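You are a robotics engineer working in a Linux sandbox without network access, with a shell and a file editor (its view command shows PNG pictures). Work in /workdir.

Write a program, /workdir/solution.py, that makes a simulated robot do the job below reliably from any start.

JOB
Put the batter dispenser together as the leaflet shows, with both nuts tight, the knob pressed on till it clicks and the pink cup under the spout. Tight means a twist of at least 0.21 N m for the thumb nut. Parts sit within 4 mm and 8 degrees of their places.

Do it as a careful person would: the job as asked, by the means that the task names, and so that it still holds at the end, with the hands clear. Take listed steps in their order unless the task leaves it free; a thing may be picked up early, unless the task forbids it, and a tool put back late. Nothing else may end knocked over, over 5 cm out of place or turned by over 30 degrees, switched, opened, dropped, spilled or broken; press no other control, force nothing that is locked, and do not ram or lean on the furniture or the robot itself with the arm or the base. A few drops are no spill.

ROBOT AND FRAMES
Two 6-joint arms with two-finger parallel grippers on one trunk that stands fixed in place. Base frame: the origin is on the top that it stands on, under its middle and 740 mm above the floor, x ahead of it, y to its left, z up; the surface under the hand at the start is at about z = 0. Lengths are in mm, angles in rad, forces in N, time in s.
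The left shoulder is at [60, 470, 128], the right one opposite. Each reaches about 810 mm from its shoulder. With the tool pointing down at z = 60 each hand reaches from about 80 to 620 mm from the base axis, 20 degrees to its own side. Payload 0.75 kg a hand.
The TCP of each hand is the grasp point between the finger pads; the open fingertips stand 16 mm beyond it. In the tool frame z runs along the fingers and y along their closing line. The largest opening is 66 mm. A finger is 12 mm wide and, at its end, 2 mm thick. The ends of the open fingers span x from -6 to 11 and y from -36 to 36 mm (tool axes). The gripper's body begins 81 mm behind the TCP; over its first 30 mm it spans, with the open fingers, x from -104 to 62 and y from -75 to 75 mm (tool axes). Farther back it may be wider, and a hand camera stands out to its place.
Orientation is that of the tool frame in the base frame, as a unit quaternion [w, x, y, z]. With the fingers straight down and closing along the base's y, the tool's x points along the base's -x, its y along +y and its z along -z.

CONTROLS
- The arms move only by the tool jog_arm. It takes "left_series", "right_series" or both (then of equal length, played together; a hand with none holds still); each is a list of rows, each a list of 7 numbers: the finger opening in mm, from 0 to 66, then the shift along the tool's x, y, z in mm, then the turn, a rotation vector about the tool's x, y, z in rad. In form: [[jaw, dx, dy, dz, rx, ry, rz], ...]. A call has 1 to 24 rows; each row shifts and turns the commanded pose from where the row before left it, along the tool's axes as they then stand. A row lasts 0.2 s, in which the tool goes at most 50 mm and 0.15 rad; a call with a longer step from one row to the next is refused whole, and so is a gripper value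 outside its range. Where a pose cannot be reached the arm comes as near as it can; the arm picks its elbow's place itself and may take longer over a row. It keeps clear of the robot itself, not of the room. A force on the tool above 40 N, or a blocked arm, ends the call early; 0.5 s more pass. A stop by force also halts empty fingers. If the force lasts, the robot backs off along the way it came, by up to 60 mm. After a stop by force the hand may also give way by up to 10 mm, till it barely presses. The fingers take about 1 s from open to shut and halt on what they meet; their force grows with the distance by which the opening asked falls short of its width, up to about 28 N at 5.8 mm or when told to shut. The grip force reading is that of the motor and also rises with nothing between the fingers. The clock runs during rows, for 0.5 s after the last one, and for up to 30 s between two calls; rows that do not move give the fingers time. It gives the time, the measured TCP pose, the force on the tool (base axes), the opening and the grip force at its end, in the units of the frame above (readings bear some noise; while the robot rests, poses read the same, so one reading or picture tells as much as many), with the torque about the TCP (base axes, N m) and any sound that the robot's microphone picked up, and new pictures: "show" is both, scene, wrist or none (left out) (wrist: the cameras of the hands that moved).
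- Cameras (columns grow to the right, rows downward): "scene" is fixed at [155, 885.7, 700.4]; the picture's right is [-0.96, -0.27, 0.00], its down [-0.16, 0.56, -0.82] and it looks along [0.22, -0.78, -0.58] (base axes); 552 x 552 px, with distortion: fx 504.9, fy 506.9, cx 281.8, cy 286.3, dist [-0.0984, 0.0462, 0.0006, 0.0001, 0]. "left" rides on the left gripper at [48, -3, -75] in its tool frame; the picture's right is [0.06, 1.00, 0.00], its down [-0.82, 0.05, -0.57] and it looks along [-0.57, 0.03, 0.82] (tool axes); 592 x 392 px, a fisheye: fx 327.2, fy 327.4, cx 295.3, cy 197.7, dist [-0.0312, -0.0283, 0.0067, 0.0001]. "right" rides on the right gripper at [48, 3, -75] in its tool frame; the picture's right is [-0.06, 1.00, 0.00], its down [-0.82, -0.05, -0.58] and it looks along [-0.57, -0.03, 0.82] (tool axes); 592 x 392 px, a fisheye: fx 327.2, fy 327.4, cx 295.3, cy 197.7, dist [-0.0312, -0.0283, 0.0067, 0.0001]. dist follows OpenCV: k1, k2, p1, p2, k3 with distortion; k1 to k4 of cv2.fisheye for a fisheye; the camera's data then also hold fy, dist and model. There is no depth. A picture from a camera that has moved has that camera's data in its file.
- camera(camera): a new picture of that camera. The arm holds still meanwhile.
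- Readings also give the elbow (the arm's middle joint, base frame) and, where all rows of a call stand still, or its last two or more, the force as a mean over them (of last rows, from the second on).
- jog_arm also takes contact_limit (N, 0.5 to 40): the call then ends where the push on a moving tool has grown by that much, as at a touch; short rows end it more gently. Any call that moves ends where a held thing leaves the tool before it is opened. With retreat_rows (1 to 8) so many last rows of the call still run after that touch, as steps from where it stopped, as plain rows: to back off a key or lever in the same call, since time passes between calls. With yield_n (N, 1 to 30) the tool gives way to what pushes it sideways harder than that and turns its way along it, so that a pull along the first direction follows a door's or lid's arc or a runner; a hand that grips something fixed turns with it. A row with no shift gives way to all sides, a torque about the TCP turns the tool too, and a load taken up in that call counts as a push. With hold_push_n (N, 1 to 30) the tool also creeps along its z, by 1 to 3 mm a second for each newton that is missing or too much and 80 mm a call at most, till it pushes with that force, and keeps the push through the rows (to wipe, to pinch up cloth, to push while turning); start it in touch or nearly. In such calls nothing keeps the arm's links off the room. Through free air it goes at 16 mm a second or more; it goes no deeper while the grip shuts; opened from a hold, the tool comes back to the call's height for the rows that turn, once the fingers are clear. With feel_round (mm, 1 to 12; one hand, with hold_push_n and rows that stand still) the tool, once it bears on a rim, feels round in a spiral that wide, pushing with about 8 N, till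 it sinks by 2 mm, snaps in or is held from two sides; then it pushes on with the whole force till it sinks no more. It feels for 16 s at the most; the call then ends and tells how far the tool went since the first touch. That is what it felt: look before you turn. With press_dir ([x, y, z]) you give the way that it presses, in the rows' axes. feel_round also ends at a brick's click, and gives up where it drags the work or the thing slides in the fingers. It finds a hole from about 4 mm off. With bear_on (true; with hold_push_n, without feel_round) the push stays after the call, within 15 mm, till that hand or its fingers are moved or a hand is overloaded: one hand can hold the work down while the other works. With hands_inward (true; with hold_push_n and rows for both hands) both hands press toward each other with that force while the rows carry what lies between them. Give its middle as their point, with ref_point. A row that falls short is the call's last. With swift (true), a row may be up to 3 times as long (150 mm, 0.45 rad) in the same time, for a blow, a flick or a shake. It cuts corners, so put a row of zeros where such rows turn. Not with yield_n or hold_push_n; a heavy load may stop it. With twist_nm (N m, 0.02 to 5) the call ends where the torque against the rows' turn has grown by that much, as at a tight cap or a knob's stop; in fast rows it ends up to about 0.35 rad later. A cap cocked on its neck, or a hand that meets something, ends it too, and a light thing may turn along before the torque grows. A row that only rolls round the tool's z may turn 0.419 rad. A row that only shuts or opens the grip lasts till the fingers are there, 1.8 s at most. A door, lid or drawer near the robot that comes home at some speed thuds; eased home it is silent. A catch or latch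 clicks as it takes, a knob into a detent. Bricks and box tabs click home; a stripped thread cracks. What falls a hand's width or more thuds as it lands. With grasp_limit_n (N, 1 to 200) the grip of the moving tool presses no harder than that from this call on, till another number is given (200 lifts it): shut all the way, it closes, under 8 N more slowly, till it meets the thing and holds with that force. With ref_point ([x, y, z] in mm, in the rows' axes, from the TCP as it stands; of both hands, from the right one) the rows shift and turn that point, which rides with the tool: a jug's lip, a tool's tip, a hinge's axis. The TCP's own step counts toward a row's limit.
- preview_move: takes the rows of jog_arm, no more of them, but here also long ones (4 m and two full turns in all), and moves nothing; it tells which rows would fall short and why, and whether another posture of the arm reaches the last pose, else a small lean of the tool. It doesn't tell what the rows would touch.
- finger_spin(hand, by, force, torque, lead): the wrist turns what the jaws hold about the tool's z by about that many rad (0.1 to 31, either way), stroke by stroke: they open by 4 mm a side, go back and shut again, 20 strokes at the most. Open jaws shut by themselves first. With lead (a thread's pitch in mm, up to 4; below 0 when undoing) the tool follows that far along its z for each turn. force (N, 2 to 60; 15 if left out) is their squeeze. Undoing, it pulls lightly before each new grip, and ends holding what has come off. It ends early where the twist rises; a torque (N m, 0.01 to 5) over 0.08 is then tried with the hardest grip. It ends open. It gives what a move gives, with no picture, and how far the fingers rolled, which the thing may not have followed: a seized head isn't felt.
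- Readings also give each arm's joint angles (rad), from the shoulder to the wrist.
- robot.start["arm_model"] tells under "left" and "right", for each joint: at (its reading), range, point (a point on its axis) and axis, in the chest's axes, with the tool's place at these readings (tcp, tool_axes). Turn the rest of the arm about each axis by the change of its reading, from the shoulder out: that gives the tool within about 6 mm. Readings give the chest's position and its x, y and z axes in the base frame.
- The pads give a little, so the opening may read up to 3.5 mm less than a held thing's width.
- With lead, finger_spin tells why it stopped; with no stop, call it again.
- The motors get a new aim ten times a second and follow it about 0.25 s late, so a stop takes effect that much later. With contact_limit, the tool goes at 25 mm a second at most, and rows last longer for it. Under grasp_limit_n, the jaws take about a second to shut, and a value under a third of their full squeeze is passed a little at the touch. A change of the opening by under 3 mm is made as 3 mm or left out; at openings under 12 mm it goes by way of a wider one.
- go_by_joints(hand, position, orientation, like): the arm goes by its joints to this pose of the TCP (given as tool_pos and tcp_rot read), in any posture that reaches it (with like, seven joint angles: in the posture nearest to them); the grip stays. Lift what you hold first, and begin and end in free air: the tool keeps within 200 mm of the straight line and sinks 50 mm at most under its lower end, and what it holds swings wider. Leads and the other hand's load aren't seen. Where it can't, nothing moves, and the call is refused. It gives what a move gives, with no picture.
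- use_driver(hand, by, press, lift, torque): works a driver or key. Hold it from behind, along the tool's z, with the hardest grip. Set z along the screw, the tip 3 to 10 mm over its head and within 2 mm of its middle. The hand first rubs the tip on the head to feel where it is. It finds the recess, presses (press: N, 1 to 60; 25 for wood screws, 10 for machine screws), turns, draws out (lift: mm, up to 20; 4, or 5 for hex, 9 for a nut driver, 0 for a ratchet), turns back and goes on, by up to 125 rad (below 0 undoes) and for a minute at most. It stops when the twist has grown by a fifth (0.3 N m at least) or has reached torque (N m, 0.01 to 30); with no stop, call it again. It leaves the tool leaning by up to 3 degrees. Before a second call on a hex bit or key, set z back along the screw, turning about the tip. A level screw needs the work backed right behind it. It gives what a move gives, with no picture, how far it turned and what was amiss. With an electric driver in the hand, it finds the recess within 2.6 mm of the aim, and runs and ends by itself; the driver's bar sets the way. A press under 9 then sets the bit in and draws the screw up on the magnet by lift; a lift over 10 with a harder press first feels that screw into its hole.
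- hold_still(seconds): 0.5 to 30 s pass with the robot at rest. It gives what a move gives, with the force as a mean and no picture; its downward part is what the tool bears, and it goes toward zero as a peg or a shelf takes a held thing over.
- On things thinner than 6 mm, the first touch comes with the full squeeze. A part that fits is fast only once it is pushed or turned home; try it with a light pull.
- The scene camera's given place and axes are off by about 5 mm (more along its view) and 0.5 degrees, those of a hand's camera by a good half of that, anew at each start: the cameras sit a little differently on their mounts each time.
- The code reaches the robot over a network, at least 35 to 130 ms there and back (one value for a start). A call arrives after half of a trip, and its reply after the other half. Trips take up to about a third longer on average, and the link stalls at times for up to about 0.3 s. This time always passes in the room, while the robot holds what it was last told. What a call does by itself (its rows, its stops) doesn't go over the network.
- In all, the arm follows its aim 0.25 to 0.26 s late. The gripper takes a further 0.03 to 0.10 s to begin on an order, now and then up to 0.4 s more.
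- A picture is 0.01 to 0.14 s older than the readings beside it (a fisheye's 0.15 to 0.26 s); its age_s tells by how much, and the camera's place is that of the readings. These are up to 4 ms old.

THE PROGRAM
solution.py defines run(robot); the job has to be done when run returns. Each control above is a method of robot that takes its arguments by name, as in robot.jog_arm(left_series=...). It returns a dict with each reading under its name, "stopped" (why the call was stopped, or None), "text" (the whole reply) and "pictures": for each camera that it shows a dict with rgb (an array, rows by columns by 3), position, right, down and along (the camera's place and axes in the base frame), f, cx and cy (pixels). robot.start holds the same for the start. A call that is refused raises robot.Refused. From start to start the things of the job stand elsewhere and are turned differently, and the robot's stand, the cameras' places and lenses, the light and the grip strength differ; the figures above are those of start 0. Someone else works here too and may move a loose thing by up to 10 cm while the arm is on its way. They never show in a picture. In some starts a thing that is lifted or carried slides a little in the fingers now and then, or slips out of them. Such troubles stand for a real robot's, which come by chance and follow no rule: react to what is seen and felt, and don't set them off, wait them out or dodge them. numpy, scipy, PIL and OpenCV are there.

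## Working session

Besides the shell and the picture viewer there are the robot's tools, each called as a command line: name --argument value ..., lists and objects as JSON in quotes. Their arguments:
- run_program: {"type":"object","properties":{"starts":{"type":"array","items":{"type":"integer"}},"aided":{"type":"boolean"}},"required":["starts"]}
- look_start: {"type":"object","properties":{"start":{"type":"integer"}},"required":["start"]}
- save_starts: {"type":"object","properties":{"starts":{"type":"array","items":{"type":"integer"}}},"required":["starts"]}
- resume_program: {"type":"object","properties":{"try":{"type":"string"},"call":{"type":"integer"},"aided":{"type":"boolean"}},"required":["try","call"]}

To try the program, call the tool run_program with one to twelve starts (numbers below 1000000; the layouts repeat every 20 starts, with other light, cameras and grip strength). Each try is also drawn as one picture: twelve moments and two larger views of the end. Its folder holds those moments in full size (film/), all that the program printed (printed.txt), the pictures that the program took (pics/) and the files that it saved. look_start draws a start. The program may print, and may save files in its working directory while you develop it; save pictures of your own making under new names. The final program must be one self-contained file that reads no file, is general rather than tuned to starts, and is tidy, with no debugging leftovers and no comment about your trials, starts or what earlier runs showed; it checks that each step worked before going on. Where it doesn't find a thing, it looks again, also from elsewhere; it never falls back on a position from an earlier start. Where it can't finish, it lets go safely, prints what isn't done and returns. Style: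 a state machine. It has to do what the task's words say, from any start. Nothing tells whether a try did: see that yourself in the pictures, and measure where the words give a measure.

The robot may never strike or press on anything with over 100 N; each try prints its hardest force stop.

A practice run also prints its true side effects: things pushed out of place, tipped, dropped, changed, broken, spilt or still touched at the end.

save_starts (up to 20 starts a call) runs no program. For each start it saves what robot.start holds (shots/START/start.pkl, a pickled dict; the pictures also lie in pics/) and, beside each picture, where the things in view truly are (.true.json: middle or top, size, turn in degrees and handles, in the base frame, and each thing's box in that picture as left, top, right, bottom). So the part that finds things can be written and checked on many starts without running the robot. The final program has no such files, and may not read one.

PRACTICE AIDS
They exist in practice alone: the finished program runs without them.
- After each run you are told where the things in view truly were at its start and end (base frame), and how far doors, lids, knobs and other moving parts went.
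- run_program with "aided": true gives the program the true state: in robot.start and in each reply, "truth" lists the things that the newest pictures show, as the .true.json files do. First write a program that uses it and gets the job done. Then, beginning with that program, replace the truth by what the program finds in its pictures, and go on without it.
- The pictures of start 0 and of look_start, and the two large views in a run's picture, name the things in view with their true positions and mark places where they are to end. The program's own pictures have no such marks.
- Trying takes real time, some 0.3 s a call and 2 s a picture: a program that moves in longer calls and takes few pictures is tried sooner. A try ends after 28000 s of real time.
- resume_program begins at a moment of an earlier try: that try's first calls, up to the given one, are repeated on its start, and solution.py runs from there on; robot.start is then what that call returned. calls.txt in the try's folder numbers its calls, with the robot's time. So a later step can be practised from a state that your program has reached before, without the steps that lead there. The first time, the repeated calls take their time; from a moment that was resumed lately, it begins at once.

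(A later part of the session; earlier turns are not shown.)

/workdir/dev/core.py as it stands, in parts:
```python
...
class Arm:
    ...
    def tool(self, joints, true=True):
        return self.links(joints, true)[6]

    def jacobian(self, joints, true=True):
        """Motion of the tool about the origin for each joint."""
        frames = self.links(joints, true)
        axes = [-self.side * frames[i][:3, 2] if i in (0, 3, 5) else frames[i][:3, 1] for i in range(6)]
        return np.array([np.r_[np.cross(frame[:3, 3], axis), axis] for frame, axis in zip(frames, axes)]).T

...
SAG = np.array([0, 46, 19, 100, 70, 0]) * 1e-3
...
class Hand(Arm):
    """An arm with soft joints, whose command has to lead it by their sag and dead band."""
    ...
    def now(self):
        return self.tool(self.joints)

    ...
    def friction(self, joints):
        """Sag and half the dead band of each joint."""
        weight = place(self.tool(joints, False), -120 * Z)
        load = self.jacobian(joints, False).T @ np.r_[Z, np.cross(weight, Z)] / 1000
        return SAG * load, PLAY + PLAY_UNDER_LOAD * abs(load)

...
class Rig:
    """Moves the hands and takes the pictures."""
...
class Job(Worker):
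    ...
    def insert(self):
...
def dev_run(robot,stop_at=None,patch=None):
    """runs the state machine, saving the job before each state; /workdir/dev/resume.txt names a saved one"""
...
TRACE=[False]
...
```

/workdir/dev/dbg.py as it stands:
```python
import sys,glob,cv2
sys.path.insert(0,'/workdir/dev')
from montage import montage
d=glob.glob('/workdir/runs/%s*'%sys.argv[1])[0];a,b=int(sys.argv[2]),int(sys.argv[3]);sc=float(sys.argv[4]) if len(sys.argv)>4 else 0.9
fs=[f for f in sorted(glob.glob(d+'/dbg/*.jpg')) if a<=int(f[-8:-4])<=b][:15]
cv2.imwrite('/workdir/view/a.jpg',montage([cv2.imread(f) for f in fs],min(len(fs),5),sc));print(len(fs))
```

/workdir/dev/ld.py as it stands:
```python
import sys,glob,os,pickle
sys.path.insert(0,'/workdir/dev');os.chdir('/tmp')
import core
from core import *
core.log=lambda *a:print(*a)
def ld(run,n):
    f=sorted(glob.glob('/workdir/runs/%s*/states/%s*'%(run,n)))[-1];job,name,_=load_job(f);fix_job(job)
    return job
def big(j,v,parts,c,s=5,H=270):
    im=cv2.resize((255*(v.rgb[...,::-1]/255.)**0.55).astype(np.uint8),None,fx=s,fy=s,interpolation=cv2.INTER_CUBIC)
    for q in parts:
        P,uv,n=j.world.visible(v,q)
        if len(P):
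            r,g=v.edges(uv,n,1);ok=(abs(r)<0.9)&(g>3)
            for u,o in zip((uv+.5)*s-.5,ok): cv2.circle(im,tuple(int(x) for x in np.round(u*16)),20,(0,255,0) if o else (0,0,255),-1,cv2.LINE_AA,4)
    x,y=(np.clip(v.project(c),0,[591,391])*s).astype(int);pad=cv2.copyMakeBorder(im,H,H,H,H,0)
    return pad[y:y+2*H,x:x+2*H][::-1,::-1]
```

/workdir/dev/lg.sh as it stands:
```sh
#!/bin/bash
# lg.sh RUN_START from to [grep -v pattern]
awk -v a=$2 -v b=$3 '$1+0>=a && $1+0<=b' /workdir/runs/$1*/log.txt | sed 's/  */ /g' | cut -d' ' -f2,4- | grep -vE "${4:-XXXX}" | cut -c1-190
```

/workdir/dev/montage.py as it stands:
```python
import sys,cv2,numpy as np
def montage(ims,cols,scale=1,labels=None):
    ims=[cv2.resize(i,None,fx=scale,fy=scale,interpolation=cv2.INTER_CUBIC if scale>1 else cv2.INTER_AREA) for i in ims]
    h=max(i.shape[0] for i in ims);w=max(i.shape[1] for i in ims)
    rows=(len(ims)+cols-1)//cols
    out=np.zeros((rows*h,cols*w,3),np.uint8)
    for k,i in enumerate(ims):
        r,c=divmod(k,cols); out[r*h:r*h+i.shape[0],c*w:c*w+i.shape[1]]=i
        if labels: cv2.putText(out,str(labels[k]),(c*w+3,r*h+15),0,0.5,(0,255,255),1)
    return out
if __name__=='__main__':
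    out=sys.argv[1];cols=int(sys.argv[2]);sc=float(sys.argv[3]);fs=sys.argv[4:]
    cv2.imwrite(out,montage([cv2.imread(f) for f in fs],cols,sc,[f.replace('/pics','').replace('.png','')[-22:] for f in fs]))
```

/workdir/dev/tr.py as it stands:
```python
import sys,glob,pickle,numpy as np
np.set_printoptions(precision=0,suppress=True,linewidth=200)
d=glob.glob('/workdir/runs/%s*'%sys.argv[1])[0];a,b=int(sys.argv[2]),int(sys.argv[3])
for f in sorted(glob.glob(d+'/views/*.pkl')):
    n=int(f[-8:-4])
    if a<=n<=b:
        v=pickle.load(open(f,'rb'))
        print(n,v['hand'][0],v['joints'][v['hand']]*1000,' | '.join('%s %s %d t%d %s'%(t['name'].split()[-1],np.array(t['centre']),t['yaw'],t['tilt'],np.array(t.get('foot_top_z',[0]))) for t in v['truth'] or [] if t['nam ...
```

```bash
cd /workdir; cat > /tmp/a.py <<'E'
exec(open('/workdir/dev/ld.py').read())
import pickle
for run,ns in (('025_start55',('0159_insert','0166_start_nut','0169_stroke','0170_regrip','0175_recover','0258_start_nut','0261_stroke','0262_regrip')),('025_start43',('0272_start_nut','0275_stroke','0276_regrip','0453_start_nut','0456_stroke','0457_regrip'))):
    for n in ns:
        j=ld(run,n);h=j.plan.hand
        print(run,n,h.now()[:3,3],'q',h.joints*1e3,'cmd-q',(h.command-h.joints)*1e3,'drift',h.drift*1e3,'sag',h.friction(h.joints)[0][:3]*1e3,'play',h.friction(h.joints)[1][:3]*1e3,h.force,h.opening)
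E
OMP_NUM_THREADS=1 python3 /tmp/a.py | sed 's/  */ /g' | cut -c1-330
```

```text
025_start55 0159_insert [157.2 56.5 214.2] q [1359.2 189.6 1370.2 -77.3 1541.4 10. ] cmd-q [ -0.7 -23. 2.5 8.6 -2.6 -1.6] drift [-2.9 13.1 0.6 12.6 1.8 2.2] sag [ 0. -19.2 -5.8] play [ 2. 17.1 6.3] [ 1.4 -5.6 0.9] 30.0
025_start55 0166_start_nut [154. 57.5 205.2] q [1362.1 198.7 1386.8 -68.7 1536.5 5.5] cmd-q [ 0.7 -1.6 2.3 -1.4 -2.4 1.6] drift [0. 0. 0. 0. 0. 0.] sag [ 0. -19.3 -5.7] play [ 2. 17.2 6.3] [0.8 2.3 0.4] 30.0
025_start55 0169_stroke [155.5 57.3 209.9] q [1359.4 196.7 1374. -70.2 1546.2 5.1] cmd-q [ 2.7 -17.3 7.1 1. -9.8 0.4] drift [0. 0. 0. 0. 0. 0.] sag [ 0. -19.3 -5.7] play [ 2. 17.2 6.3] [ 0.6 -2.4 -0.4] 30.4
025_start55 0170_regrip [154.1 57.3 211.3] q [ 1360.7 193.5 1374. -66.2 1546.3 -2796. ] cmd-q [ 1.4 -14.1 7.1 -3. -9.9 1.5] drift [0. 0. 0. 0. 0. 0.] sag [ 0. -19.2 -5.7] play [ 2. 17.2 6.3] [0.3 0.3 2.9] 30.4
025_start55 0175_recover [154.7 56.2 211.6] q [1360.3 191.4 1375.4 -67.1 1537.8 2798.3] cmd-q [ 1.8 -12.1 5.6 -2.1 -1.4 7.2] drift [0. 0. 0. 0. 0. 0.] sag [ 0. -19.3 -5.8] play [ 2. 17.2 6.3] [ 0.3 -4. 1.1] 46.4
025_start55 0258_start_nut [156.5 56. 202. ] q [1351.7 484.7 997. -57.2 2005.4 -5.7] cmd-q [-1.5 14.4 24.6 -0.6 -5.2 -2.5] drift [ 1.2 7. 20.3 -0.6 -8.3 1.4] sag [ 0. -21.4 -5.2] play [ 2. 18.5 6. ] [-1.5 -0.4 10.8] 30.0
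025_start55 0261_stroke [156.5 56.1 201.9] q [1351.7 480. 1003.9 -57.6 1998. -6.8] cmd-q [ 1.2 -9.6 8.2 -0.7 1.1 2.5] drift [ 1.2 7. 20.3 -0.6 -8.3 1.4] sag [ 0. -21.3 -5.2] play [ 2. 18.5 6. ] [ 0.6 -6.5 5.8] 30.4
025_start55 0262_regrip [156.5 56.3 202.1] q [ 1352.4 480.1 1003.4 -59.3 1999.4 -1097.9] cmd-q [ 0.5 -9.7 8.7 1. -0.4 -6.5] drift [ 1.2 7. 20.3 -0.6 -8.3 1.4] sag [ 0. -21.3 -5.2] play [ 2. 18.5 6. ] [-2. 4.8 -4.8] 31.6
025_start43 0272_start_nut [300.3 115.3 205.5] q [1002.9 214.3 1374.3 -81.9 1537.3 77.8] cmd-q [-2. 14.2 12.5 2.9 -3.8 -5.1] drift [ -4.9 8.9 9.4 7.5 -3.5 -10.3] sag [ 0. -19.5 -5.7] play [ 2. 17.3 6.3] [0.5 1.3 9.8] 30.0
025_start43 0275_stroke [300.6 115.1 207.2] q [1003.6 213.1 1370.4 -84.1 1539.2 73.1] cmd-q [-5.5 -9.5 7.5 9. -5.6 -5.7] drift [ -4.9 8.9 9.4 7.5 -3.5 -10.3] sag [ 0. -19.5 -5.7] play [ 2. 17.3 6.3] [-1.3 2.2 -0.5] 30.5
025_start43 0276_regrip [300.8 115.2 207.1] q [ 1002.1 212.7 1371.2 -82. 1537.6 -2819. ] cmd-q [ -4. -9. 6.7 6.9 -3.9 -13.5] drift [ -4.9 8.9 9.4 7.5 -3.5 -10.3] sag [ 0. -19.5 -5.7] play [ 2. 17.3 6.3] [ 0.5 -0.8 -0.3] 30.5
025_start43 0453_start_nut [271.2 -73.2 206.7] q [1091. 316.9 1212.8 -23.2 1609.6 -86.8] cmd-q [ 2. 34.6 -8.1 3.2 9.3 3.1] drift [ 4.9 27. -10.4 0.1 7.5 6.3] sag [ 0. -20.7 -5.7] play [ 2. 18.1 6.3] [ 0.8 2. 12. ] 30.0
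025_start43 0456_stroke [271.5 -73.1 206.8] q [1090.8 315.4 1214.6 -24. 1606. -89. ] cmd-q [ 5.1 7.8 -17.9 0.7 11. 8.5] drift [ 4.9 27. -10.4 0.1 7.5 6.3] sag [ 0. -20.7 -5.7] play [ 2. 18.1 6.3] [1.6 2.8 0.4] 30.5
025_start43 0457_regrip [271.8 -71. 206.8] q [1092.6 316.1 1213.6 -24.1 1597.5 2806.1] cmd-q [ 3.4 7.1 -17. 0.8 19.6 13.4] drift [ 4.9 27. -10.4 0.1 7.5 6.3] sag [ 0. -20.7 -5.7] play [ 2. 18.1 6.3] [ 2.1 1.5 -6.8] 30.5
```

```bash
cd /workdir; python3 dev/sm.py 025 43 | cut -c1-200 | head -12; grep -n "cup has slipped" runs/025_start43/log.txt | head; dev/lg.sh 025_start43 95 135 'lower' | head -50
```

```text
===== 025_start43 layout 3  571  639 STATE recover the second nut tight
survey@0 
   32 77 site [288. 24. 12.] [ 0. 0. 81.7] deg []
   61 103 carried [('[300.5 114.6 167.3] [158.6 52.5 -36.7] deg', array([ 4.3, -0.1, 13.1]), 15.8), ('[270.5 -70. 162.4] [ 29.4 141.8 -10.1] deg', array([-4.7, 3.7, 11.2]), 
   123 165 TROUBLE the cup has slipped
   149 197 TROUBLE the cup has slipped
[179 cup] [233 yoke] tw. 29. 36. 41.] [378 first nut] put_by@401 
   493 563 TROUBLE the nut is not seen on its stud
survey@495 
   523 592 TROUBLE the nut is not in sight
survey@523 
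   545 614 TROUBLE the nut is not in sight
110: 123  165 TROUBLE the cup has slipped
145: 149  197 TROUBLE the cup has slipped
95 lined up miss 0.98 [ 0.3 -0.8 1.4] [-0.2 0.8 -0.2] deg
97 follow cup 5 0.76 429 [77. 71. 77. 63.]
97 in hand [ 0.7 -0.9 28.9] [ 23.3 -178.5 0.1] deg
100 lined up miss 0.45 [-0.3 0.1 0.9] [ 0. -0.3 0.5] deg
100 STATE insert the cup in the ring
123 follow cup 5 0.29 402 [23. 49. 69. 59.]
123 follow cup 24 0.43 429 [38. 66. 77. 60.]
123 TROUBLE the cup has slipped
123 STATE recover the cup in the ring
128 cup bonus 0.00 support 0.15 393 [299.1 34. 83.2] tilt 62
128 cup bonus 0.00 support 0.20 420 [298.1 31.6 79.9] tilt 50
128 cup bonus 0.00 support 0.16 440 [295.1 29. 77.2] tilt 37
128 cup bonus 0.00 support 0.25 468 [293.4 29. 75.5] tilt 24
128 cup bonus 0.00 support 0.25 470 [292.6 26.5 77. ] tilt 11
128 cup bonus 0.00 support 0.70 476 [290.6 22.7 83.2] tilt 9
128 cup bonus 0.00 support 0.65 479 [290.6 22.5 83.3] tilt 9
128 cup bonus 0.00 support 0.31 448 [292.2 23.1 84. ] tilt 17
128 cup bonus 0.00 support 0.19 445 [283.6 15.9 76.8] tilt 36
128 cup bonus 0.00 support 0.17 407 [284.8 17.4 79.2] tilt 38
128 cup bonus 0.00 support 0.13 355 [283.4 12.7 84.4] tilt 57
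128 STATE approach the cup in the ring
132 follow cup 5 0.71 414 [69. 79. 66. 59.]
132 follow cup 24 0.71 415 [69. 81. 66. 59.]
132 in hand [ 5.3 -2.2 27. ] [ 22.1 -170.5 -5.2] deg
134 lined up miss 0.63 [-0.3 -0. -1.4] [-0. 1.1 -0. ] deg
```

```bash
cd /workdir; dev/lg.sh 025_start43 100 123 | head -26; dev/lg.sh 025_start43 135 180 'bonus' | head -60 | cut -c1-110; python3 dev/tr.py 025_start43 90 180 cup stand x | cut -c1-6,48-200
```

```text
100 lined up miss 0.45 [-0.3 0.1 0.9] [ 0. -0.3 0.5] deg
100 STATE insert the cup in the ring
100 lower h 10.9 push 0.0 off [-0. -0.] [ 4.3 8.4 -0.3]
101 lower h 11.6 push -0.0 off [-0.5 2.2] [-3.5 -7.8 -0.8]
102 lower h 9.5 push 0.9 off [0.2 1. ] [0.6 1.9 1.5]
103 lower h 8.3 push 1.4 off [0.2 0.7] [-0.4 0.8 2.4]
104 lower h 3.1 push 1.1 off [-0.1 -0.8] [-2. -4.7 -0.5]
105 lower h 3.7 push 0.0 off [0.7 1.3] [-2.4 -6.7 0.4]
106 lower h 4.9 push 0.1 off [1.7 4.3] [-2.7 -7.6 -0.1]
107 lower h 3.6 push 3.6 off [-0.4 2.3] [ 3.1 4. -0.2]
108 lower h 5.3 push 2.2 off [2. 7.5] [-3.6 -8.5 -1. ]
109 lower h 0.9 push 3.1 off [0.5 1.7] [3.8 8.1 0.4]
110 lower h 4.1 push 0.2 off [2.8 6.4] [-3.1 -8.6 0.8]
111 lower h 1.4 push 2.3 off [0.8 1.8] [ 4.3 8.9 -0.3]
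112 lower h 3.2 push 0.1 off [2. 4.2] [-2.5 -5.8 -0.5]
113 lower h 2.3 push 1.3 off [3.2 4.2] [-0.3 -1.1 1.8]
114 lower h 0.2 push 2.5 off [2.3 2.6] [-5.1 -7.7 2.4]
115 lower h 1.4 push 0.2 off [3.8 5.3] [-4.3 -8.2 1.5]
116 lower h 1.0 push -0.0 off [4. 4.1] [ 1.8 5.9 -0.2]
117 lower h 0.6 push 1.1 off [2.9 3.6] [3. 5.8 0.3]
118 lower h 0.6 push 1.7 off [2.4 3.4] [-0.8 -1.4 5.3]
119 lower h 0.9 push -0.0 off [3.4 4.9] [-3.9 -8.6 1.7]
120 lower h 0.7 push 2.2 off [3.3 4.7] [-0.7 0.8 8. ]
121 lower h 0.6 push 4.6 off [3.1 4.3] [-2.8 -5.7 4.7]
123 follow cup 5 0.29 402 [23. 49. 69. 59.]
123 follow cup 24 0.43 429 [38. 66. 77. 60.]
136 follow cup 5 0.72 415 [72. 76. 72. 56.]
136 follow cup 24 0.72 415 [71. 75. 71. 56.]
136 in hand [ 5.3 -2.3 26.9] [ 22.1 -170.4 -5.5] deg
138 lined up miss 0.62 [0.4 0.4 0.8] [ 0.1 -0.3 0. ] deg
138 STATE insert the cup in the ring
138 lower h 10.8 push -0.0 off [0. 0.] [-1.6 -5.1 -0.1]
139 lower h 8.1 push -0.0 off [0.2 1.3] [-2.3 -5.7 0.1]
140 lower h 4.1 push 1.2 off [-0.4 -0.4] [-2.2 -5.3 -0.6]
141 lower h 3.7 push -0.0 off [0.7 1.9] [-2.3 -4.4 0.3]
142 lower h 3.8 push 0.4 off [1.1 2.8] [-2.4 -6.5 1.5]
143 lower h 2.7 push 1.6 off [1.3 3.1] [-3.9 -8.6 2.2]
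144 lower h 2.4 push 3.3 off [1. 3.1] [-2.3 -4.7 5.6]
145 lower h 2.3 push 5.6 off [0.9 3.2] [-4.3 -8.5 5.6]
146 lower h 0.8 push 4.6 off [1.7 4.4] [-5. -9.8 4.8]
147 lower h 0.7 push 6.5 off [1.8 4.4] [-1.4 -2.7 10. ]
149 follow cup 5 0.3 399 [27. 52. 63. 75.]
149 follow cup 24 0.38 404 [36. 50. 67. 73.]
149 TROUBLE the cup has slipped
149 STATE recover the cup in the ring
153 STATE approach the cup in the ring
158 follow cup 5 0.53 421 [54. 50. 54. 73.]
158 follow cup 24 0.54 420 [55. 50. 55. 72.]
158 in hand [ 9.6 -2. 24.5] [ 20.2 -159.7 -5.9] deg
159 lined up miss 1.07 [0.7 0.1 2.1] [ 0.6 0.7 -0.3] deg
161 follow cup 5 0.46 422 [53. 24. 58. 65.]
161 follow cup 24 0.47 424 [54. 23. 59. 65.]
161 in hand [ 9.6 -2. 24.5] [ 20.3 -159.7 -5.6] deg
165 lined up miss 0.46 [ 0.2 0.4 -0.3] [ 0.1 -0.1 -0.1] deg
165 STATE insert the cup in the ring
165 lower h 9.7 push -0.0 off [ 0. -0.] [ 0.9 1.6 -1.6]
166 lower h 10.3 push 1.7 off [1.3 0.6] [-0.5 -1.9 0.9]
167 lower h 5.7 push 0.6 off [-0.6 -0.7] [0.9 0.9 1.4]
168 lower h 1.0 push -0.0 off [-1.2 -0.5] [-1.6 -5.4 0.4]
169 lower h 1.1 push -0.0 off [-0.9 0.7] [-2. -4.9 -0.2]
170 lower h 0.6 push 0.4 off [-0.2 1.5] [-1.8 -5.1 2.4]
171 lower h -0.0 push 1.0 off [0.6 2.6] [-1.8 -5.3 3.9]
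172 lower h 0.1 push 2.9 off [1.4 3.3] [-3.2 -8.3 4.8]
173 lower h 0.2 push 5.0 off [1.6 3.6] [-2.9 -7.4 5.7]
175 follow cup 5 0.53 411 [49. 68. 60. 71.]
175 follow cup 24 0.57 415 [54. 68. 59. 72.]
175 in hand [11.5 -2.1 24.4] [ 20.1 -158.5 -5.7] deg
175 seating [ 2.1 -0.3 1.8]
175 STATE release the cup in the ring
177 STATE check the cup in the ring
179 TRUTH dispenser stand [285.0, 24.0, 103.0] -98.0 0 [12.0, 193.0]
179 TRUTH small pink cup [284.0, 24.0, 53.0] 137.0 0 [38.0, 68.0]
179 follow cup 5 0.66 455 [70. 55. 71. 61.]
179 follow cup 24 0.78 451 [83. 64. 68. 69.]
179 check cup 0.73 [ 1.4 -1. 0.1]
179 STATE step_done the cup in the ring
179 STATE next_step the cup in the ring
90 r [d [284.  24. 103.] -98 t0 [ 12. 193.] | cup [ 392. -126.   64.] 101 t0 [48. 79.]
93 r [d [284.  24. 103.] -98 t0 [ 12. 193.] | cup [285.  26.  79.] 137 t0 [64. 94.]
94 l [] stand [284.  24. 103.] -98 t0 [ 12. 193.] | cup [285.  26.  79.] 137 t0 [64. 94.]
96 r [d [284.  24. 103.] -98 t0 [ 12. 193.] | cup [285.  23.  70.] 137 t1 [54. 85.]
97 l [] stand [284.  24. 103.] -98 t0 [ 12. 193.] | cup [285.  23.  70.] 137 t1 [54. 85.]
122 r nd [284.  24. 103.] -98 t0 [ 12. 193.]
123 l .] stand [284.  24. 103.] -98 t0 [ 12. 193.]
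127 r nd [285.  24. 103.] -98 t0 [ 12. 193.] | cup [289.  27.  84.] 141 t9 [ 65. 104.]
128 l .] stand [285.  24. 103.] -98 t0 [ 12. 193.] | cup [289.  27.  84.] 141 t9 [ 65. 104.]
131 r nd [285.  24. 103.] -98 t0 [ 12. 193.] | cup [284.  23.  79.] 141 t0 [64. 94.]
132 l nd [285.  24. 103.] -98 t0 [ 12. 193.] | cup [284.  23.  79.] 141 t0 [64. 94.]
135 r nd [285.  24. 103.] -98 t0 [ 12. 193.] | cup [284.  24.  67.] 141 t1 [52. 83.]
136 l nd [285.  24. 103.] -98 t0 [ 12. 193.] | cup [284.  24.  67.] 141 t1 [52. 83.]
148 r nd [285.  24. 103.] -98 t0 [ 12. 193.]
149 l nd [285.  24. 103.] -98 t0 [ 12. 193.]
152 r nd [285.  24. 103.] -98 t0 [ 12. 193.] | cup [287.  26.  80.] 141 t7 [62. 99.]
153 l .] stand [285.  24. 103.] -98 t0 [ 12. 193.] | cup [287.  26.  81.] 141 t7 [62. 99.]
157 r nd [285.  24. 103.] -98 t0 [ 12. 193.] | cup [284.  23.  78.] 141 t4 [61. 95.]
158 l .] stand [285.  24. 103.] -98 t0 [ 12. 193.] | cup [284.  23.  78.] 141 t4 [61. 95.]
160 r nd [285.  24. 103.] -98 t0 [ 12. 193.] | cup [285.  23.  70.] 140 t3 [54. 87.]
161 l .] stand [285.  24. 103.] -98 t0 [ 12. 193.] | cup [285.  23.  70.] 140 t3 [54. 87.]
174 r nd [285.  24. 103.] -98 t0 [ 12. 193.]
175 l .] stand [285.  24. 103.] -98 t0 [ 12. 193.]
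178 r nd [285.  24. 103.] -98 t0 [ 12. 193.]
179 l .] stand [285.  24. 103.] -98 t0 [ 12. 193.]
```

```bash
cd /workdir; python3 dev/dbg.py 025_start43 97 123 0.8
```

```text
6
```

View /workdir/view/a.jpg

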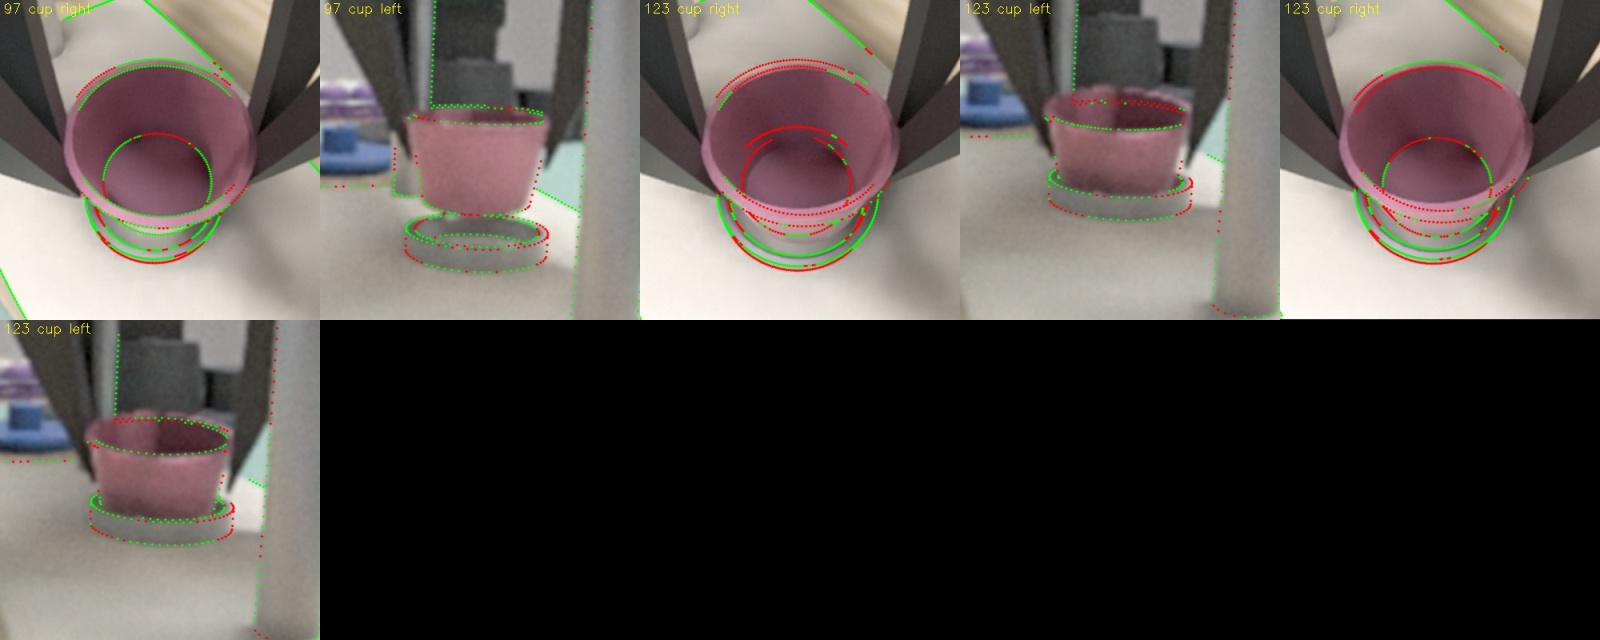

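```bash
cd /workdir; ls runs/025_start43/states | head -20 | tr '\n' ' '; ls /workdir/runs/025_start43/states/0100_insert.pkl > dev/resume.txt; cat > solution.py <<'E'
import sys;sys.path.insert(0,'/workdir/dev')
from core import *
def run(robot):
    TRACE[0]=True
    dev_run(robot,lambda j,s:s in('recover','release'))
E
cat dev/build.sh
```

```text
0000_survey.pkl 0028_next_step.pkl 0028_ready_stand.pkl 0066_ready_stand.pkl 0070_next_step.pkl 0074_choose_grasp.pkl 0074_pick.pkl 0090_approach.pkl 0100_insert.pkl 0123_recover.pkl 0128_approach.pkl 0138_insert.pkl 0149_recover.pkl 0153_approach.pkl 0165_insert.pkl 0175_release.pkl 0177_check.pkl 0179_next_step.pkl 0179_step_done.pkl 0183_choose_grasp.pkl #!/bin/bash
cd /workdir; cat src/*.py dev/debug.py > dev/core.py
```

resume_program --try "025_start43" --call 100 --aided true

```text
start 43: the program ran to its end; ended at 251 s after 24 calls; force stops 0; side effects: dispenser mould is still touched; picture: runs/026_start43/film.png
truly, at the start (base frame, mm): dispenser stand middle [381.0, 67.0, 103.0], turned -18.0 degrees; small pink cup middle [392.0, -125.0, 27.0], turned 101.0 degrees; funnel yoke middle [351.0, 313.0, 28.0], turned 0.0 degrees; batter funnel middle [508.0, -285.0, 80.0], turned -105.0 degrees; valve rod middle [466.0, -157.0, 105.0], turned -90.0 degrees; valve spring middle [325.0, -186.0, 26.0], turned -38.0 degrees; funnel lid middle [239.0, -280.0, 27.0], turned -175.0 degrees; thumb nut middle [196.0, 218.0, 14.0], turned 70.0 degrees; thumb nut middle [345.0, 202.0, 21.0], turned 46.0 degrees; valve knob middle [468.0, 203.0, 25.0], turned -109.0 degrees; dispenser board middle [366.0, 28.0, 20.0], turned -90.0 degrees; dispenser leaflet middle [645.0, 324.0, 133.0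], turned -89.0 degrees
truly, at the end (base frame, mm): dispenser stand middle [284.0, 24.0, 103.0], turned -98.0 degrees; small pink cup middle [287.0, 26.0, 56.0], turned 142.0 degrees; funnel yoke middle [351.0, 313.0, 28.0], turned 0.0 degrees; batter funnel middle [508.0, -285.0, 80.0], turned -105.0 degrees; valve rod middle [466.0, -157.0, 105.0], turned -90.0 degrees; valve spring middle [325.0, -186.0, 26.0], turned -38.0 degrees; funnel lid middle [239.0, -280.0, 27.0], turned -175.0 degrees; thumb nut middle [196.0, 218.0, 14.0], turned 69.0 degrees; thumb nut middle [345.0, 202.0, 21.0], turned 46.0 degrees; valve knob middle [468.0, 203.0, 25.0], turned -109.0 degrees; dispenser board middle [366.0, 28.0, 20.0], turned -90.0 degrees; dispenser leaflet middle [645.0, 324.0, 133.0], turned -89.0 degrees
Trouble in insert: the cup has slipped
```

```bash
cd /workdir; dev/lg.sh 026_start43 100 123 'follow' | head -44 | sed 's/ play.*//' | cut -c1-170
```

```text
100 STATE insert the cup in the ring
100 lower h 10.9 push 0.0 off [-0. -0.] [ 4.3 8.4 -0.3]
101 want [ 0.1 6.7 -2.1 0. 0. 0. ] cmd [ 0.1 42.5 -13.3 0. 0. -0. ] got [ 2.1 3.8 -10.1 0.2 2.4 1.9] slack [ 3.5 -19.2 6.3 -2.2 0.3 0.4]
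101 lower h 11.8 push -0.0 off [-0.3 2.2] [-3.1 -7.3 -1.3]
102 want [-2.2 2.1 6.2 0. 0. 0. ] cmd [-5.2 2.1 8.2 0. 0. -0. ] got [-1.7 2.9 0.2 -1.3 -1.2 -0.1] slack [ 1.4 19.5 3.1 -2.4 -2.1 -1.5]
102 lower h 10.3 push 1.4 off [0.8 1.6] [0.3 1.4 1.1]
103 want [0. 2.2 6.1 0. 0. 0. ] cmd [ 0. 2.2 6.1 0. 0. -0. ] got [0.2 4.5 1.9 0. 1.1 0. ] slack [-2.1 18.9 11.1 -1.1 -0.8 -1.4]
103 lower h 7.3 push 2.7 off [0.2 0.6] [-1. -1.4 1.1]
104 want [-0.2 5.2 0.6 0. 0. 0. ] cmd [-0.2 5.3 0.6 0. 0. -0. ] got [-0.2 4.9 3.3 -0.1 1.3 -0. ] slack [-2.2 16.6 15.3 -1.1 -1.9 -1.5]
104 lower h 3.7 push 1.9 off [-0.4 -0.9] [-1.2 -2.5 0.3]
105 want [ 0. 7.7 -5.7 0. 0. 0. ] cmd [ 0. 7.7 -23.3 0. 0. -0. ] got [ -2.2 8.8 -19.1 0.1 6. -1.9] slack [-2.2 17. 12.6 -1.1 -3.3 -1.4]
105 lower h 4.6 push 0.6 off [1.9 1.3] [-3.4 -6.5 0.3]
106 want [2.2 0.8 7. 0. 0. 0. ] cmd [ 3.8 1.6 7. 0. 0. -0. ] got [ 3.3 4.8 1.9 -0. -3.9 2. ] slack [-0. 16. 8.4 -1.2 -9.2 0.5]
106 lower h 1.3 push 2.1 off [0.2 1.9] [ 0. -0.1 0.6]
107 want [ 0.1 7.6 -5.6 0. 0. 0. ] cmd [ 0.1 11.7 -24.1 0. 0. -0. ] got [ -0.1 5.1 -19.1 0. 1.8 -0. ] slack [ 0.5 12.7 13.4 -1.1 -5.3 -1.5]
107 lower h 4.2 push 0.7 off [2.1 5.8] [-3.6 -8.3 -0.1]
108 want [-1. -9.6 26.1 0. 0. 0. ] cmd [ -3.3 -45.6 26.1 0. 0.1 -0. ] got [-0.3 -4.6 18.9 0.3 -0.3 -0. ] slack [ 0.7 19.4 8.5 -1.2 -7. -1.5]
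108 lower h 1.2 push 2.4 off [0.2 1.6] [ 1.4 1.6 -2.3]
109 want [ 0. 7.9 -6.2 0. 0. 0. ] cmd [ 0. 46.3 -26.9 0. 0. -0. ] got [ -1.1 8.8 -20.5 -0.4 -1.4 -0.1] slack [ -2.3 -21.6 15.7 -1.4 -6.6 -1.5]
109 lower h 2.4 push 0.9 off [2.9 5.9] [-4.4 -7.3 -0.4]
110 want [-1.9 -1.7 11.6 0. 0. 0. ] cmd [ -2.2 -34.4 11.6 0. 0.1 -0. ] got [-0. -3.6 8.9 -1.9 -3.4 0. ] slack [-1.3 16. 9.4 -1. -5.2 -1.4]
110 lower h 1.8 push 1.7 off [2.8 4.5] [3.5 7.9 1.4]
111 want [-0.3 2.7 3.5 0. 0. 0. ] cmd [-0.3 34.4 3.5 0. 0. -0. ] got [-1.9 3.6 -1.8 3. 8.3 -0. ] slack [ -3.5 -14.8 12.1 0.9 -1.7 -1.4]
111 lower h 0.4 push 3.3 off [2.4 2.8] [-3.1 -8. 1. ]
112 want [-0.1 7. -4.4 0. 0. 0. ] cmd [ -0.1 7.9 -26.8 0. 0. -0. ] got [ -0.4 4.4 -14.3 -0.2 0.1 -0. ] slack [ -1.8 15.9 17.4 -2.1 -10.1 -1.4]
112 lower h 2.2 push 0.0 off [4.1 5.8] [-2.7 -6.1 0.8]
113 want [ 0. -5.1 17.9 0. 0. 0. ] cmd [ 0. -41.2 18. 0. 0.1 -0. ] got [-0.5 -5.8 12.9 -2.4 -7.8 -0. ] slack [ -1.6 19.5 4.9 -1.9 -10.1 -1.4]
113 lower h 1.6 push 1.1 off [4.3 4.4] [3.9 7.9 0.6]
114 want [1.6 0. 7.2 0. 0. 0. ] cmd [ 4.3 0. 7.2 0. 0. -0. ] got [ 0.4 -0.9 0.8 1.2 6.2 0. ] slack [ -1.1 -16. 10. 0.5 -2.3 -1.4]
114 lower h 1.8 push 3.0 off [3.3 3.2] [ 0.2 0.5 -1.2]
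115 want [ 0.3 5.4 -1.5 0. 0. 0. ] cmd [ 0.3 37.2 -23. 0. 0. -0. ] got [ 0.8 2.4 -9.5 -1.5 -5.7 0.1] slack [ 2.8 -15.1 16.5 -0.7 -8.5 -1.4]
115 lower h 3.4 push 0.0 off [4.7 6.6] [-2. -4.5 -0.2]
116 want [ 0.3 -5.9 19.2 0. 0. 0. ] cmd [ 0.3 -42.4 21.2 0. 0.1 -0. ] got [ 0.3 -4.3 13.9 1.9 -3. -0. ] slack [ 2.3 19.8 3.1 0.8 -2.7 -1.5]
116 lower h 1.5 push 1.2 off [3. 4.4] [4. 8.2 0.8]
117 want [-0.8 2.2 4.4 0. 0. 0. ] cmd [-4.7 37.3 4.4 0. 0. -0. ] got [-1.3 -0.3 6. 1.5 0.3 -3.8] slack [ 2.4 -18.3 10.3 -1.2 0.3 -1.4]
117 lower h -0.1 push 0.7 off [2.6 2.7] [ 0. -0.5 2.8]
118 want [ 0. 5.7 -2.1 0. 0. 0. ] cmd [ 0. 5.7 -15.8 0. 0. -0. ] got [ -1.9 6.8 -12. 1.9 6.5 -0.1] slack [-1.1 19.3 8.7 -2.6 0.1 2.4]
118 lower h -0.2 push 0.0 off [3.7 3.5] [-3.5 -6.6 0.5]
119 want [1.3 1.5 5.6 0. 0. 0. ] cmd [ 2.1 1.5 5.8 0. 0. -0. ] got [ 0.9 -1. 1.5 -3.4 -4.8 -0. ] slack [ 0.8 18.3 4.9 -4.5 -6.5 2.5]
119 lower h -0.1 push 0.8 off [4.2 4.1] [0.4 1.1 5.8]
120 want [1.7 1.2 6.2 0. 0. 0. ] cmd [ 1.7 1.2 6.2 0. 0. -0. ] got [0.3 0.1 0.2 0.1 1.2 0. ] slack [ 2. 20.9 9.1 -1.1 -1.5 2.6]
120 lower h -0.2 push 3.2 off [3.9 3.8] [ 0.3 -0.8 3.6]
121 want [0.7 4.1 0.8 0. 0. 0. ] cmd [ 0.7 4.1 0.8 0. 0. -0. ] got [ 1.1 0.5 2.3 -2.3 -0. 2. ] slack [ 3.5 22. 15.2 -1.2 -2.7 2.5]
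121 lower h -1.2 push 4.7 off [3.6 3.3] [-1.9 -4.6 5.4]
```

```bash
cd /workdir; cat >> dev/debug.py <<'E'
_play=Rig.play
def _pl(s,tracks,stride=35.0,rest=1,**o):
    b={h:(h.joints,h.command,h.drift.copy()) for h in tracks}
    try: _play(s,tracks,stride,rest,**o)
    finally:
        r=s.robot.last
        with open('trace.pkl','ab') as f:
            for h in tracks: pickle.dump(dict(n=_N[0],hand=h.name,q0=b[h][0],c0=b[h][1],drift=b[h][2],q=h.joints,c=h.command,stride=stride,rest=rest,f=r[h.name+'_wrist_force'],t=r[h.name+'_ft_torque'],
                load=next((p.name for p in s.world.parts if p.holder is h),None),text=r['text'] if _N[0]%40==0 else None,keys=list(r) if _N[0]%40==0 else None),f)
Rig.play=_pl
E
dev/build.sh; cat > solution.py <<'E'
import sys;sys.path.insert(0,'/workdir/dev')
from core import *
def run(robot):
    dev_run(robot,lambda j,s:len(j.mounted)>1 or j.counts['troubles',len(j.mounted)]>1)
E
```

```text
(no output)
```

run_program --starts '[50,51]' --aided true

```text
start 50: the program ran to its end; ended at 195 s after 104 calls; force stops 0; side effects: dispenser mould is still touched; picture: runs/027_start50/film.png
truly, at the start (base frame, mm): dispenser stand middle [241.0, 48.0, 103.0], turned -96.0 degrees; small pink cup middle [406.0, -175.0, 27.0], turned 171.0 degrees; funnel yoke middle [351.0, 313.0, 28.0], turned 0.0 degrees; batter funnel middle [589.0, 4.0, 36.0], turned -98.0 degrees; valve rod middle [466.0, -157.0, 105.0], turned -90.0 degrees; valve spring middle [346.0, 50.0, 26.0], turned -52.0 degrees; funnel lid middle [473.0, -318.0, 27.0], turned -75.0 degrees; thumb nut middle [197.0, 216.0, 14.0], turned 69.0 degrees; thumb nut middle [404.0, 126.0, 21.0], turned 124.0 degrees; valve knob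 middle [459.0, 196.0, 25.0], turned -115.0 degrees; dispenser board middle [366.0, 28.0, 20.0], turned -90.0 degrees; dispenser leaflet middle [642.0, 323.0, 133.0], turned -90.0 degrees
truly, at the end (base frame, mm): dispenser stand middle [241.0, 48.0, 103.0], turned -96.0 degrees; small pink cup middle [243.0, 52.0, 57.0], turned 147.0 degrees; funnel yoke middle [351.0, 313.0, 28.0], turned 0.0 degrees; batter funnel middle [589.0, 4.0, 36.0], turned -98.0 degrees; valve rod middle [466.0, -157.0, 105.0], turned -90.0 degrees; valve spring middle [346.0, 50.0, 26.0], turned -52.0 degrees; funnel lid middle [473.0, -318.0, 27.0], turned -75.0 degrees; thumb nut middle [197.0, 216.0, 14.0], turned 69.0 degrees; thumb nut middle [404.0, 126.0, 21.0], turned 124.0 degrees; valve knob middle [459.0, 196.0, 25.0], turned -115.0 degrees; dispenser board middle [366.0, 28.0, 20.0], turned -90.0 degrees; dispenser leaflet middle [642.0, 323.0, 133.0], turned -90.0 degrees
Trouble in insert: the cup has slipped
Trouble in insert: the cup has slipped

start 51: the program ran to its end; ended at 288 s after 159 calls; force stops 0; side effects: none; picture: runs/027_start51/film.png
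truly, at the start (base frame, mm): dispenser stand middle [283.0, -18.0, 103.0], turned -102.0 degrees; small pink cup middle [210.0, -192.0, 27.0], turned 66.0 degrees; funnel yoke middle [351.0, 313.0, 28.0], turned 0.0 degrees; batter funnel middle [417.0, -310.0, 80.0], turned -23.0 degrees; valve rod middle [466.0, -157.0, 105.0], turned -90.0 degrees; valve spring middle [541.0, 25.0, 7.0], turned -91.0 degrees; funnel lid middle [215.0, -322.0, 27.0], turned -14.0 degrees; thumb nut middle [179.0, 180.0, 9.0], turned -87.0 degrees; thumb nut middle [443.0, 93.0, 21.0], turned 144.0 degrees; valve knob middle [301.0, 208.0, 25.0], turned 144.0 degrees; dispenser board middle [366.0, 28.0, 20.0], turned -90.0 degrees; dispenser leaflet middle [643.0, 325.0, 133.0], turned -91.0 degrees
truly, at the end (base frame, mm): dispenser stand middle [283.0, -18.0, 103.0], turned -102.0 degrees; small pink cup middle [284.0, -17.0, 53.0], turned 19.0 degrees; funnel yoke middle [283.0, -19.0, 176.0], turned -102.0 degrees; batter funnel middle [417.0, -310.0, 80.0], turned -23.0 degrees; valve rod middle [466.0, -157.0, 105.0], turned -90.0 degrees; valve spring middle [541.0, 25.0, 7.0], turned -91.0 degrees; funnel lid middle [215.0, -322.0, 27.0], turned -14.0 degrees; thumb nut middle [179.0, 180.0, 9.0], turned -87.0 degrees; thumb nut middle [443.0, 93.0, 21.0], turned 144.0 degrees; valve knob middle [301.0, 208.0, 25.0], turned 145.0 degrees; dispenser board middle [366.0, 28.0, 20.0], turned -90.0 degrees
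Trouble in insert: the yoke does not go on
```

```bash
cd /workdir; cat > dev/trc.py <<'E'
import pickle,glob,sys
exec(open('/workdir/dev/ld.py').read())
H={'left':Hand('left',1),'right':Hand('right',-1)}
def traces(pat):
    out=[]
    for f in sorted(glob.glob('/workdir/runs/%s*/trace.pkl'%pat)):
        with open(f,'rb') as s:
            while True:
                try: d=pickle.load(s)
                except EOFError: break
                h=H[d['hand']];d['run']=f.split('/')[-2];J=h.jacobian(d['q'],False);p=h.tool(d['q'],False)[:3,3]
                F=np.array(d['f']);T=np.array(d['t'])
                d['tau']=J[:3].T@F/1000+J[3:].T@(T+np.cross(p,F)/1000)
                d['sag'],d['play']=h.friction(d['q']);d['g']=d['sag']/(SAG+1e-9)
                out.append(d)
    return out
E
cat > /tmp/a.py <<'E'
exec(open('/workdir/dev/trc.py').read())
D=traces('027');print(len(D));print([d['text'] for d in D if d['text']][0][:1500])
np.set_printoptions(precision=2)
for run in sorted({d['run'] for d in D}):
  for hand in H:
    S=[d for d in D if d['run']==run and d['hand']==hand]
    for i in range(6):
        y=np.array([(d['c']-d['q'])[i] for d in S])*1e3;A=np.array([[d['tau'][i],d['g'][i] if SAG[i] else 0,1] for d in S])
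        c=np.linalg.lstsq(A,y,rcond=None)[0];print(run,hand,len(S),i,c,'sd %.1f -> %.1f'%(y.std(),(y-A@c).std()))
E
OMP_NUM_THREADS=1 python3 /tmp/a.py
```

```text
181
time_s: 99.5
left_tool_pos: [290.6, 380.9, 326.5]
left_tcp_rot: [0.096, 0.186, 0.977, -0.026]
left_wrist_force: [2.3, -1.8, 1.8]
left_mean force: [2.42, -1.17, 1.5]
left_ft_torque: [-0.07, -0.1, -0.03]
left_opening: 65.9
left_grip_force: 0.1
left_joint angles: [0.353, -0.447, 0.0, 1.686, 0.021, 1.705, -0.021]
left_elbow: [-11.1, 496.0, 424.1]
right_tool_pos: [403.9, -190.6, 72.3]
right_tcp_rot: [0.07, -0.6, 0.791, 0.095]
right_wrist_force: [-3.8, -1.9, 0.3]
right_mean force: [-3.62, -2.62, 0.02]
right_ft_torque: [0.02, 0.07, -0.04]
right_opening: 65.9
right_grip_force: 0.1
right_joint angles: [0.593, 0.3, 0.0, 1.721, 0.234, 1.002, -0.82]
right_elbow: [180.9, -388.9, 397.0]
right joints allow a turn about the tool's z of: [3.84, -2.094]
chest position: [-0.0, -0.0, 127.9]
chest axes: [[1.0, 0.0, 0.0], [0.0, 1.0, 0.0], [0.0, 0.0, 1.0]]
027_start50 left 14 0 [-17.68   0.     8.04] sd 8.8 -> 7.7
027_start50 left 14 1 [ -5.91 -46.88 -13.57] sd 8.9 -> 7.8
027_start50 left 14 2 [-1.5  63.35 16.91] sd 5.4 -> 5.0
027_start50 left 14 3 [  0.08 137.62  -4.63] sd 10.0 -> 9.8
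027_start50 left 14 4 [ -3.98 140.85   3.18] sd 5.9 -> 4.6
027_start50 left 14 5 [-154.86    0.      5.59] sd 9.1 -> 8.4
027_start50 right 57 0 [-1.43  0.    1.79] sd 4.0 -> 4.0
027_start50 right 57 1 [-5.61 15.06  8.9 ] sd 15.5 -> 14.9
027_start50 right 57 2 [ -3.93 -29.79  -6.47] sd 6.9 -> 4.6
027_start50 right 57 3 [  -2.09 -671.6     3.82] sd 7.0 -> 4.7
027_start50 right 57 4 [ -0.31 256.95   0.53] sd 4.5 -> 3.9
027_start50 right 57 5 [ 0.01  0.   -2.56] sd 4.0 -> 4.0
027_start51 left 67 0 [ 0.12  0.   -1.05] sd 5.8 -> 5.8
027_start51 left 67 1 [-1.88 49.75 18.25] sd 20.0 -> 19.4
027_start51 left 67 2 [ -2.72 -71.8  -22.15] sd 9.2 -> 8.2
027_start51 left 67 3 [ -14.47 -116.41    3.19] sd 7.4 -> 7.2
027_start51 left 67 4 [ 1.25  4.87 -1.87] sd 5.9 -> 5.7
027_start51 left 67 5 [-12.98   0.    -1.13] sd 5.5 -> 5.5
027_start51 right 43 0 [0.42 0.   0.14] sd 5.0 -> 5.0
027_start51 right 43 1 [-7.35 20.89  8.57] sd 17.2 -> 16.5
027_start51 right 43 2 [-3.27 51.83 16.04] sd 9.1 -> 8.2
027_start51 right 43 3 [ -26.13 -152.61    3.48] sd 7.0 -> 6.4
027_start51 right 43 4 [   1.22 -501.88   -0.58] sd 6.5 -> 5.5
027_start51 right 43 5 [-5.07  0.   -3.86] sd 4.4 -> 4.4
```

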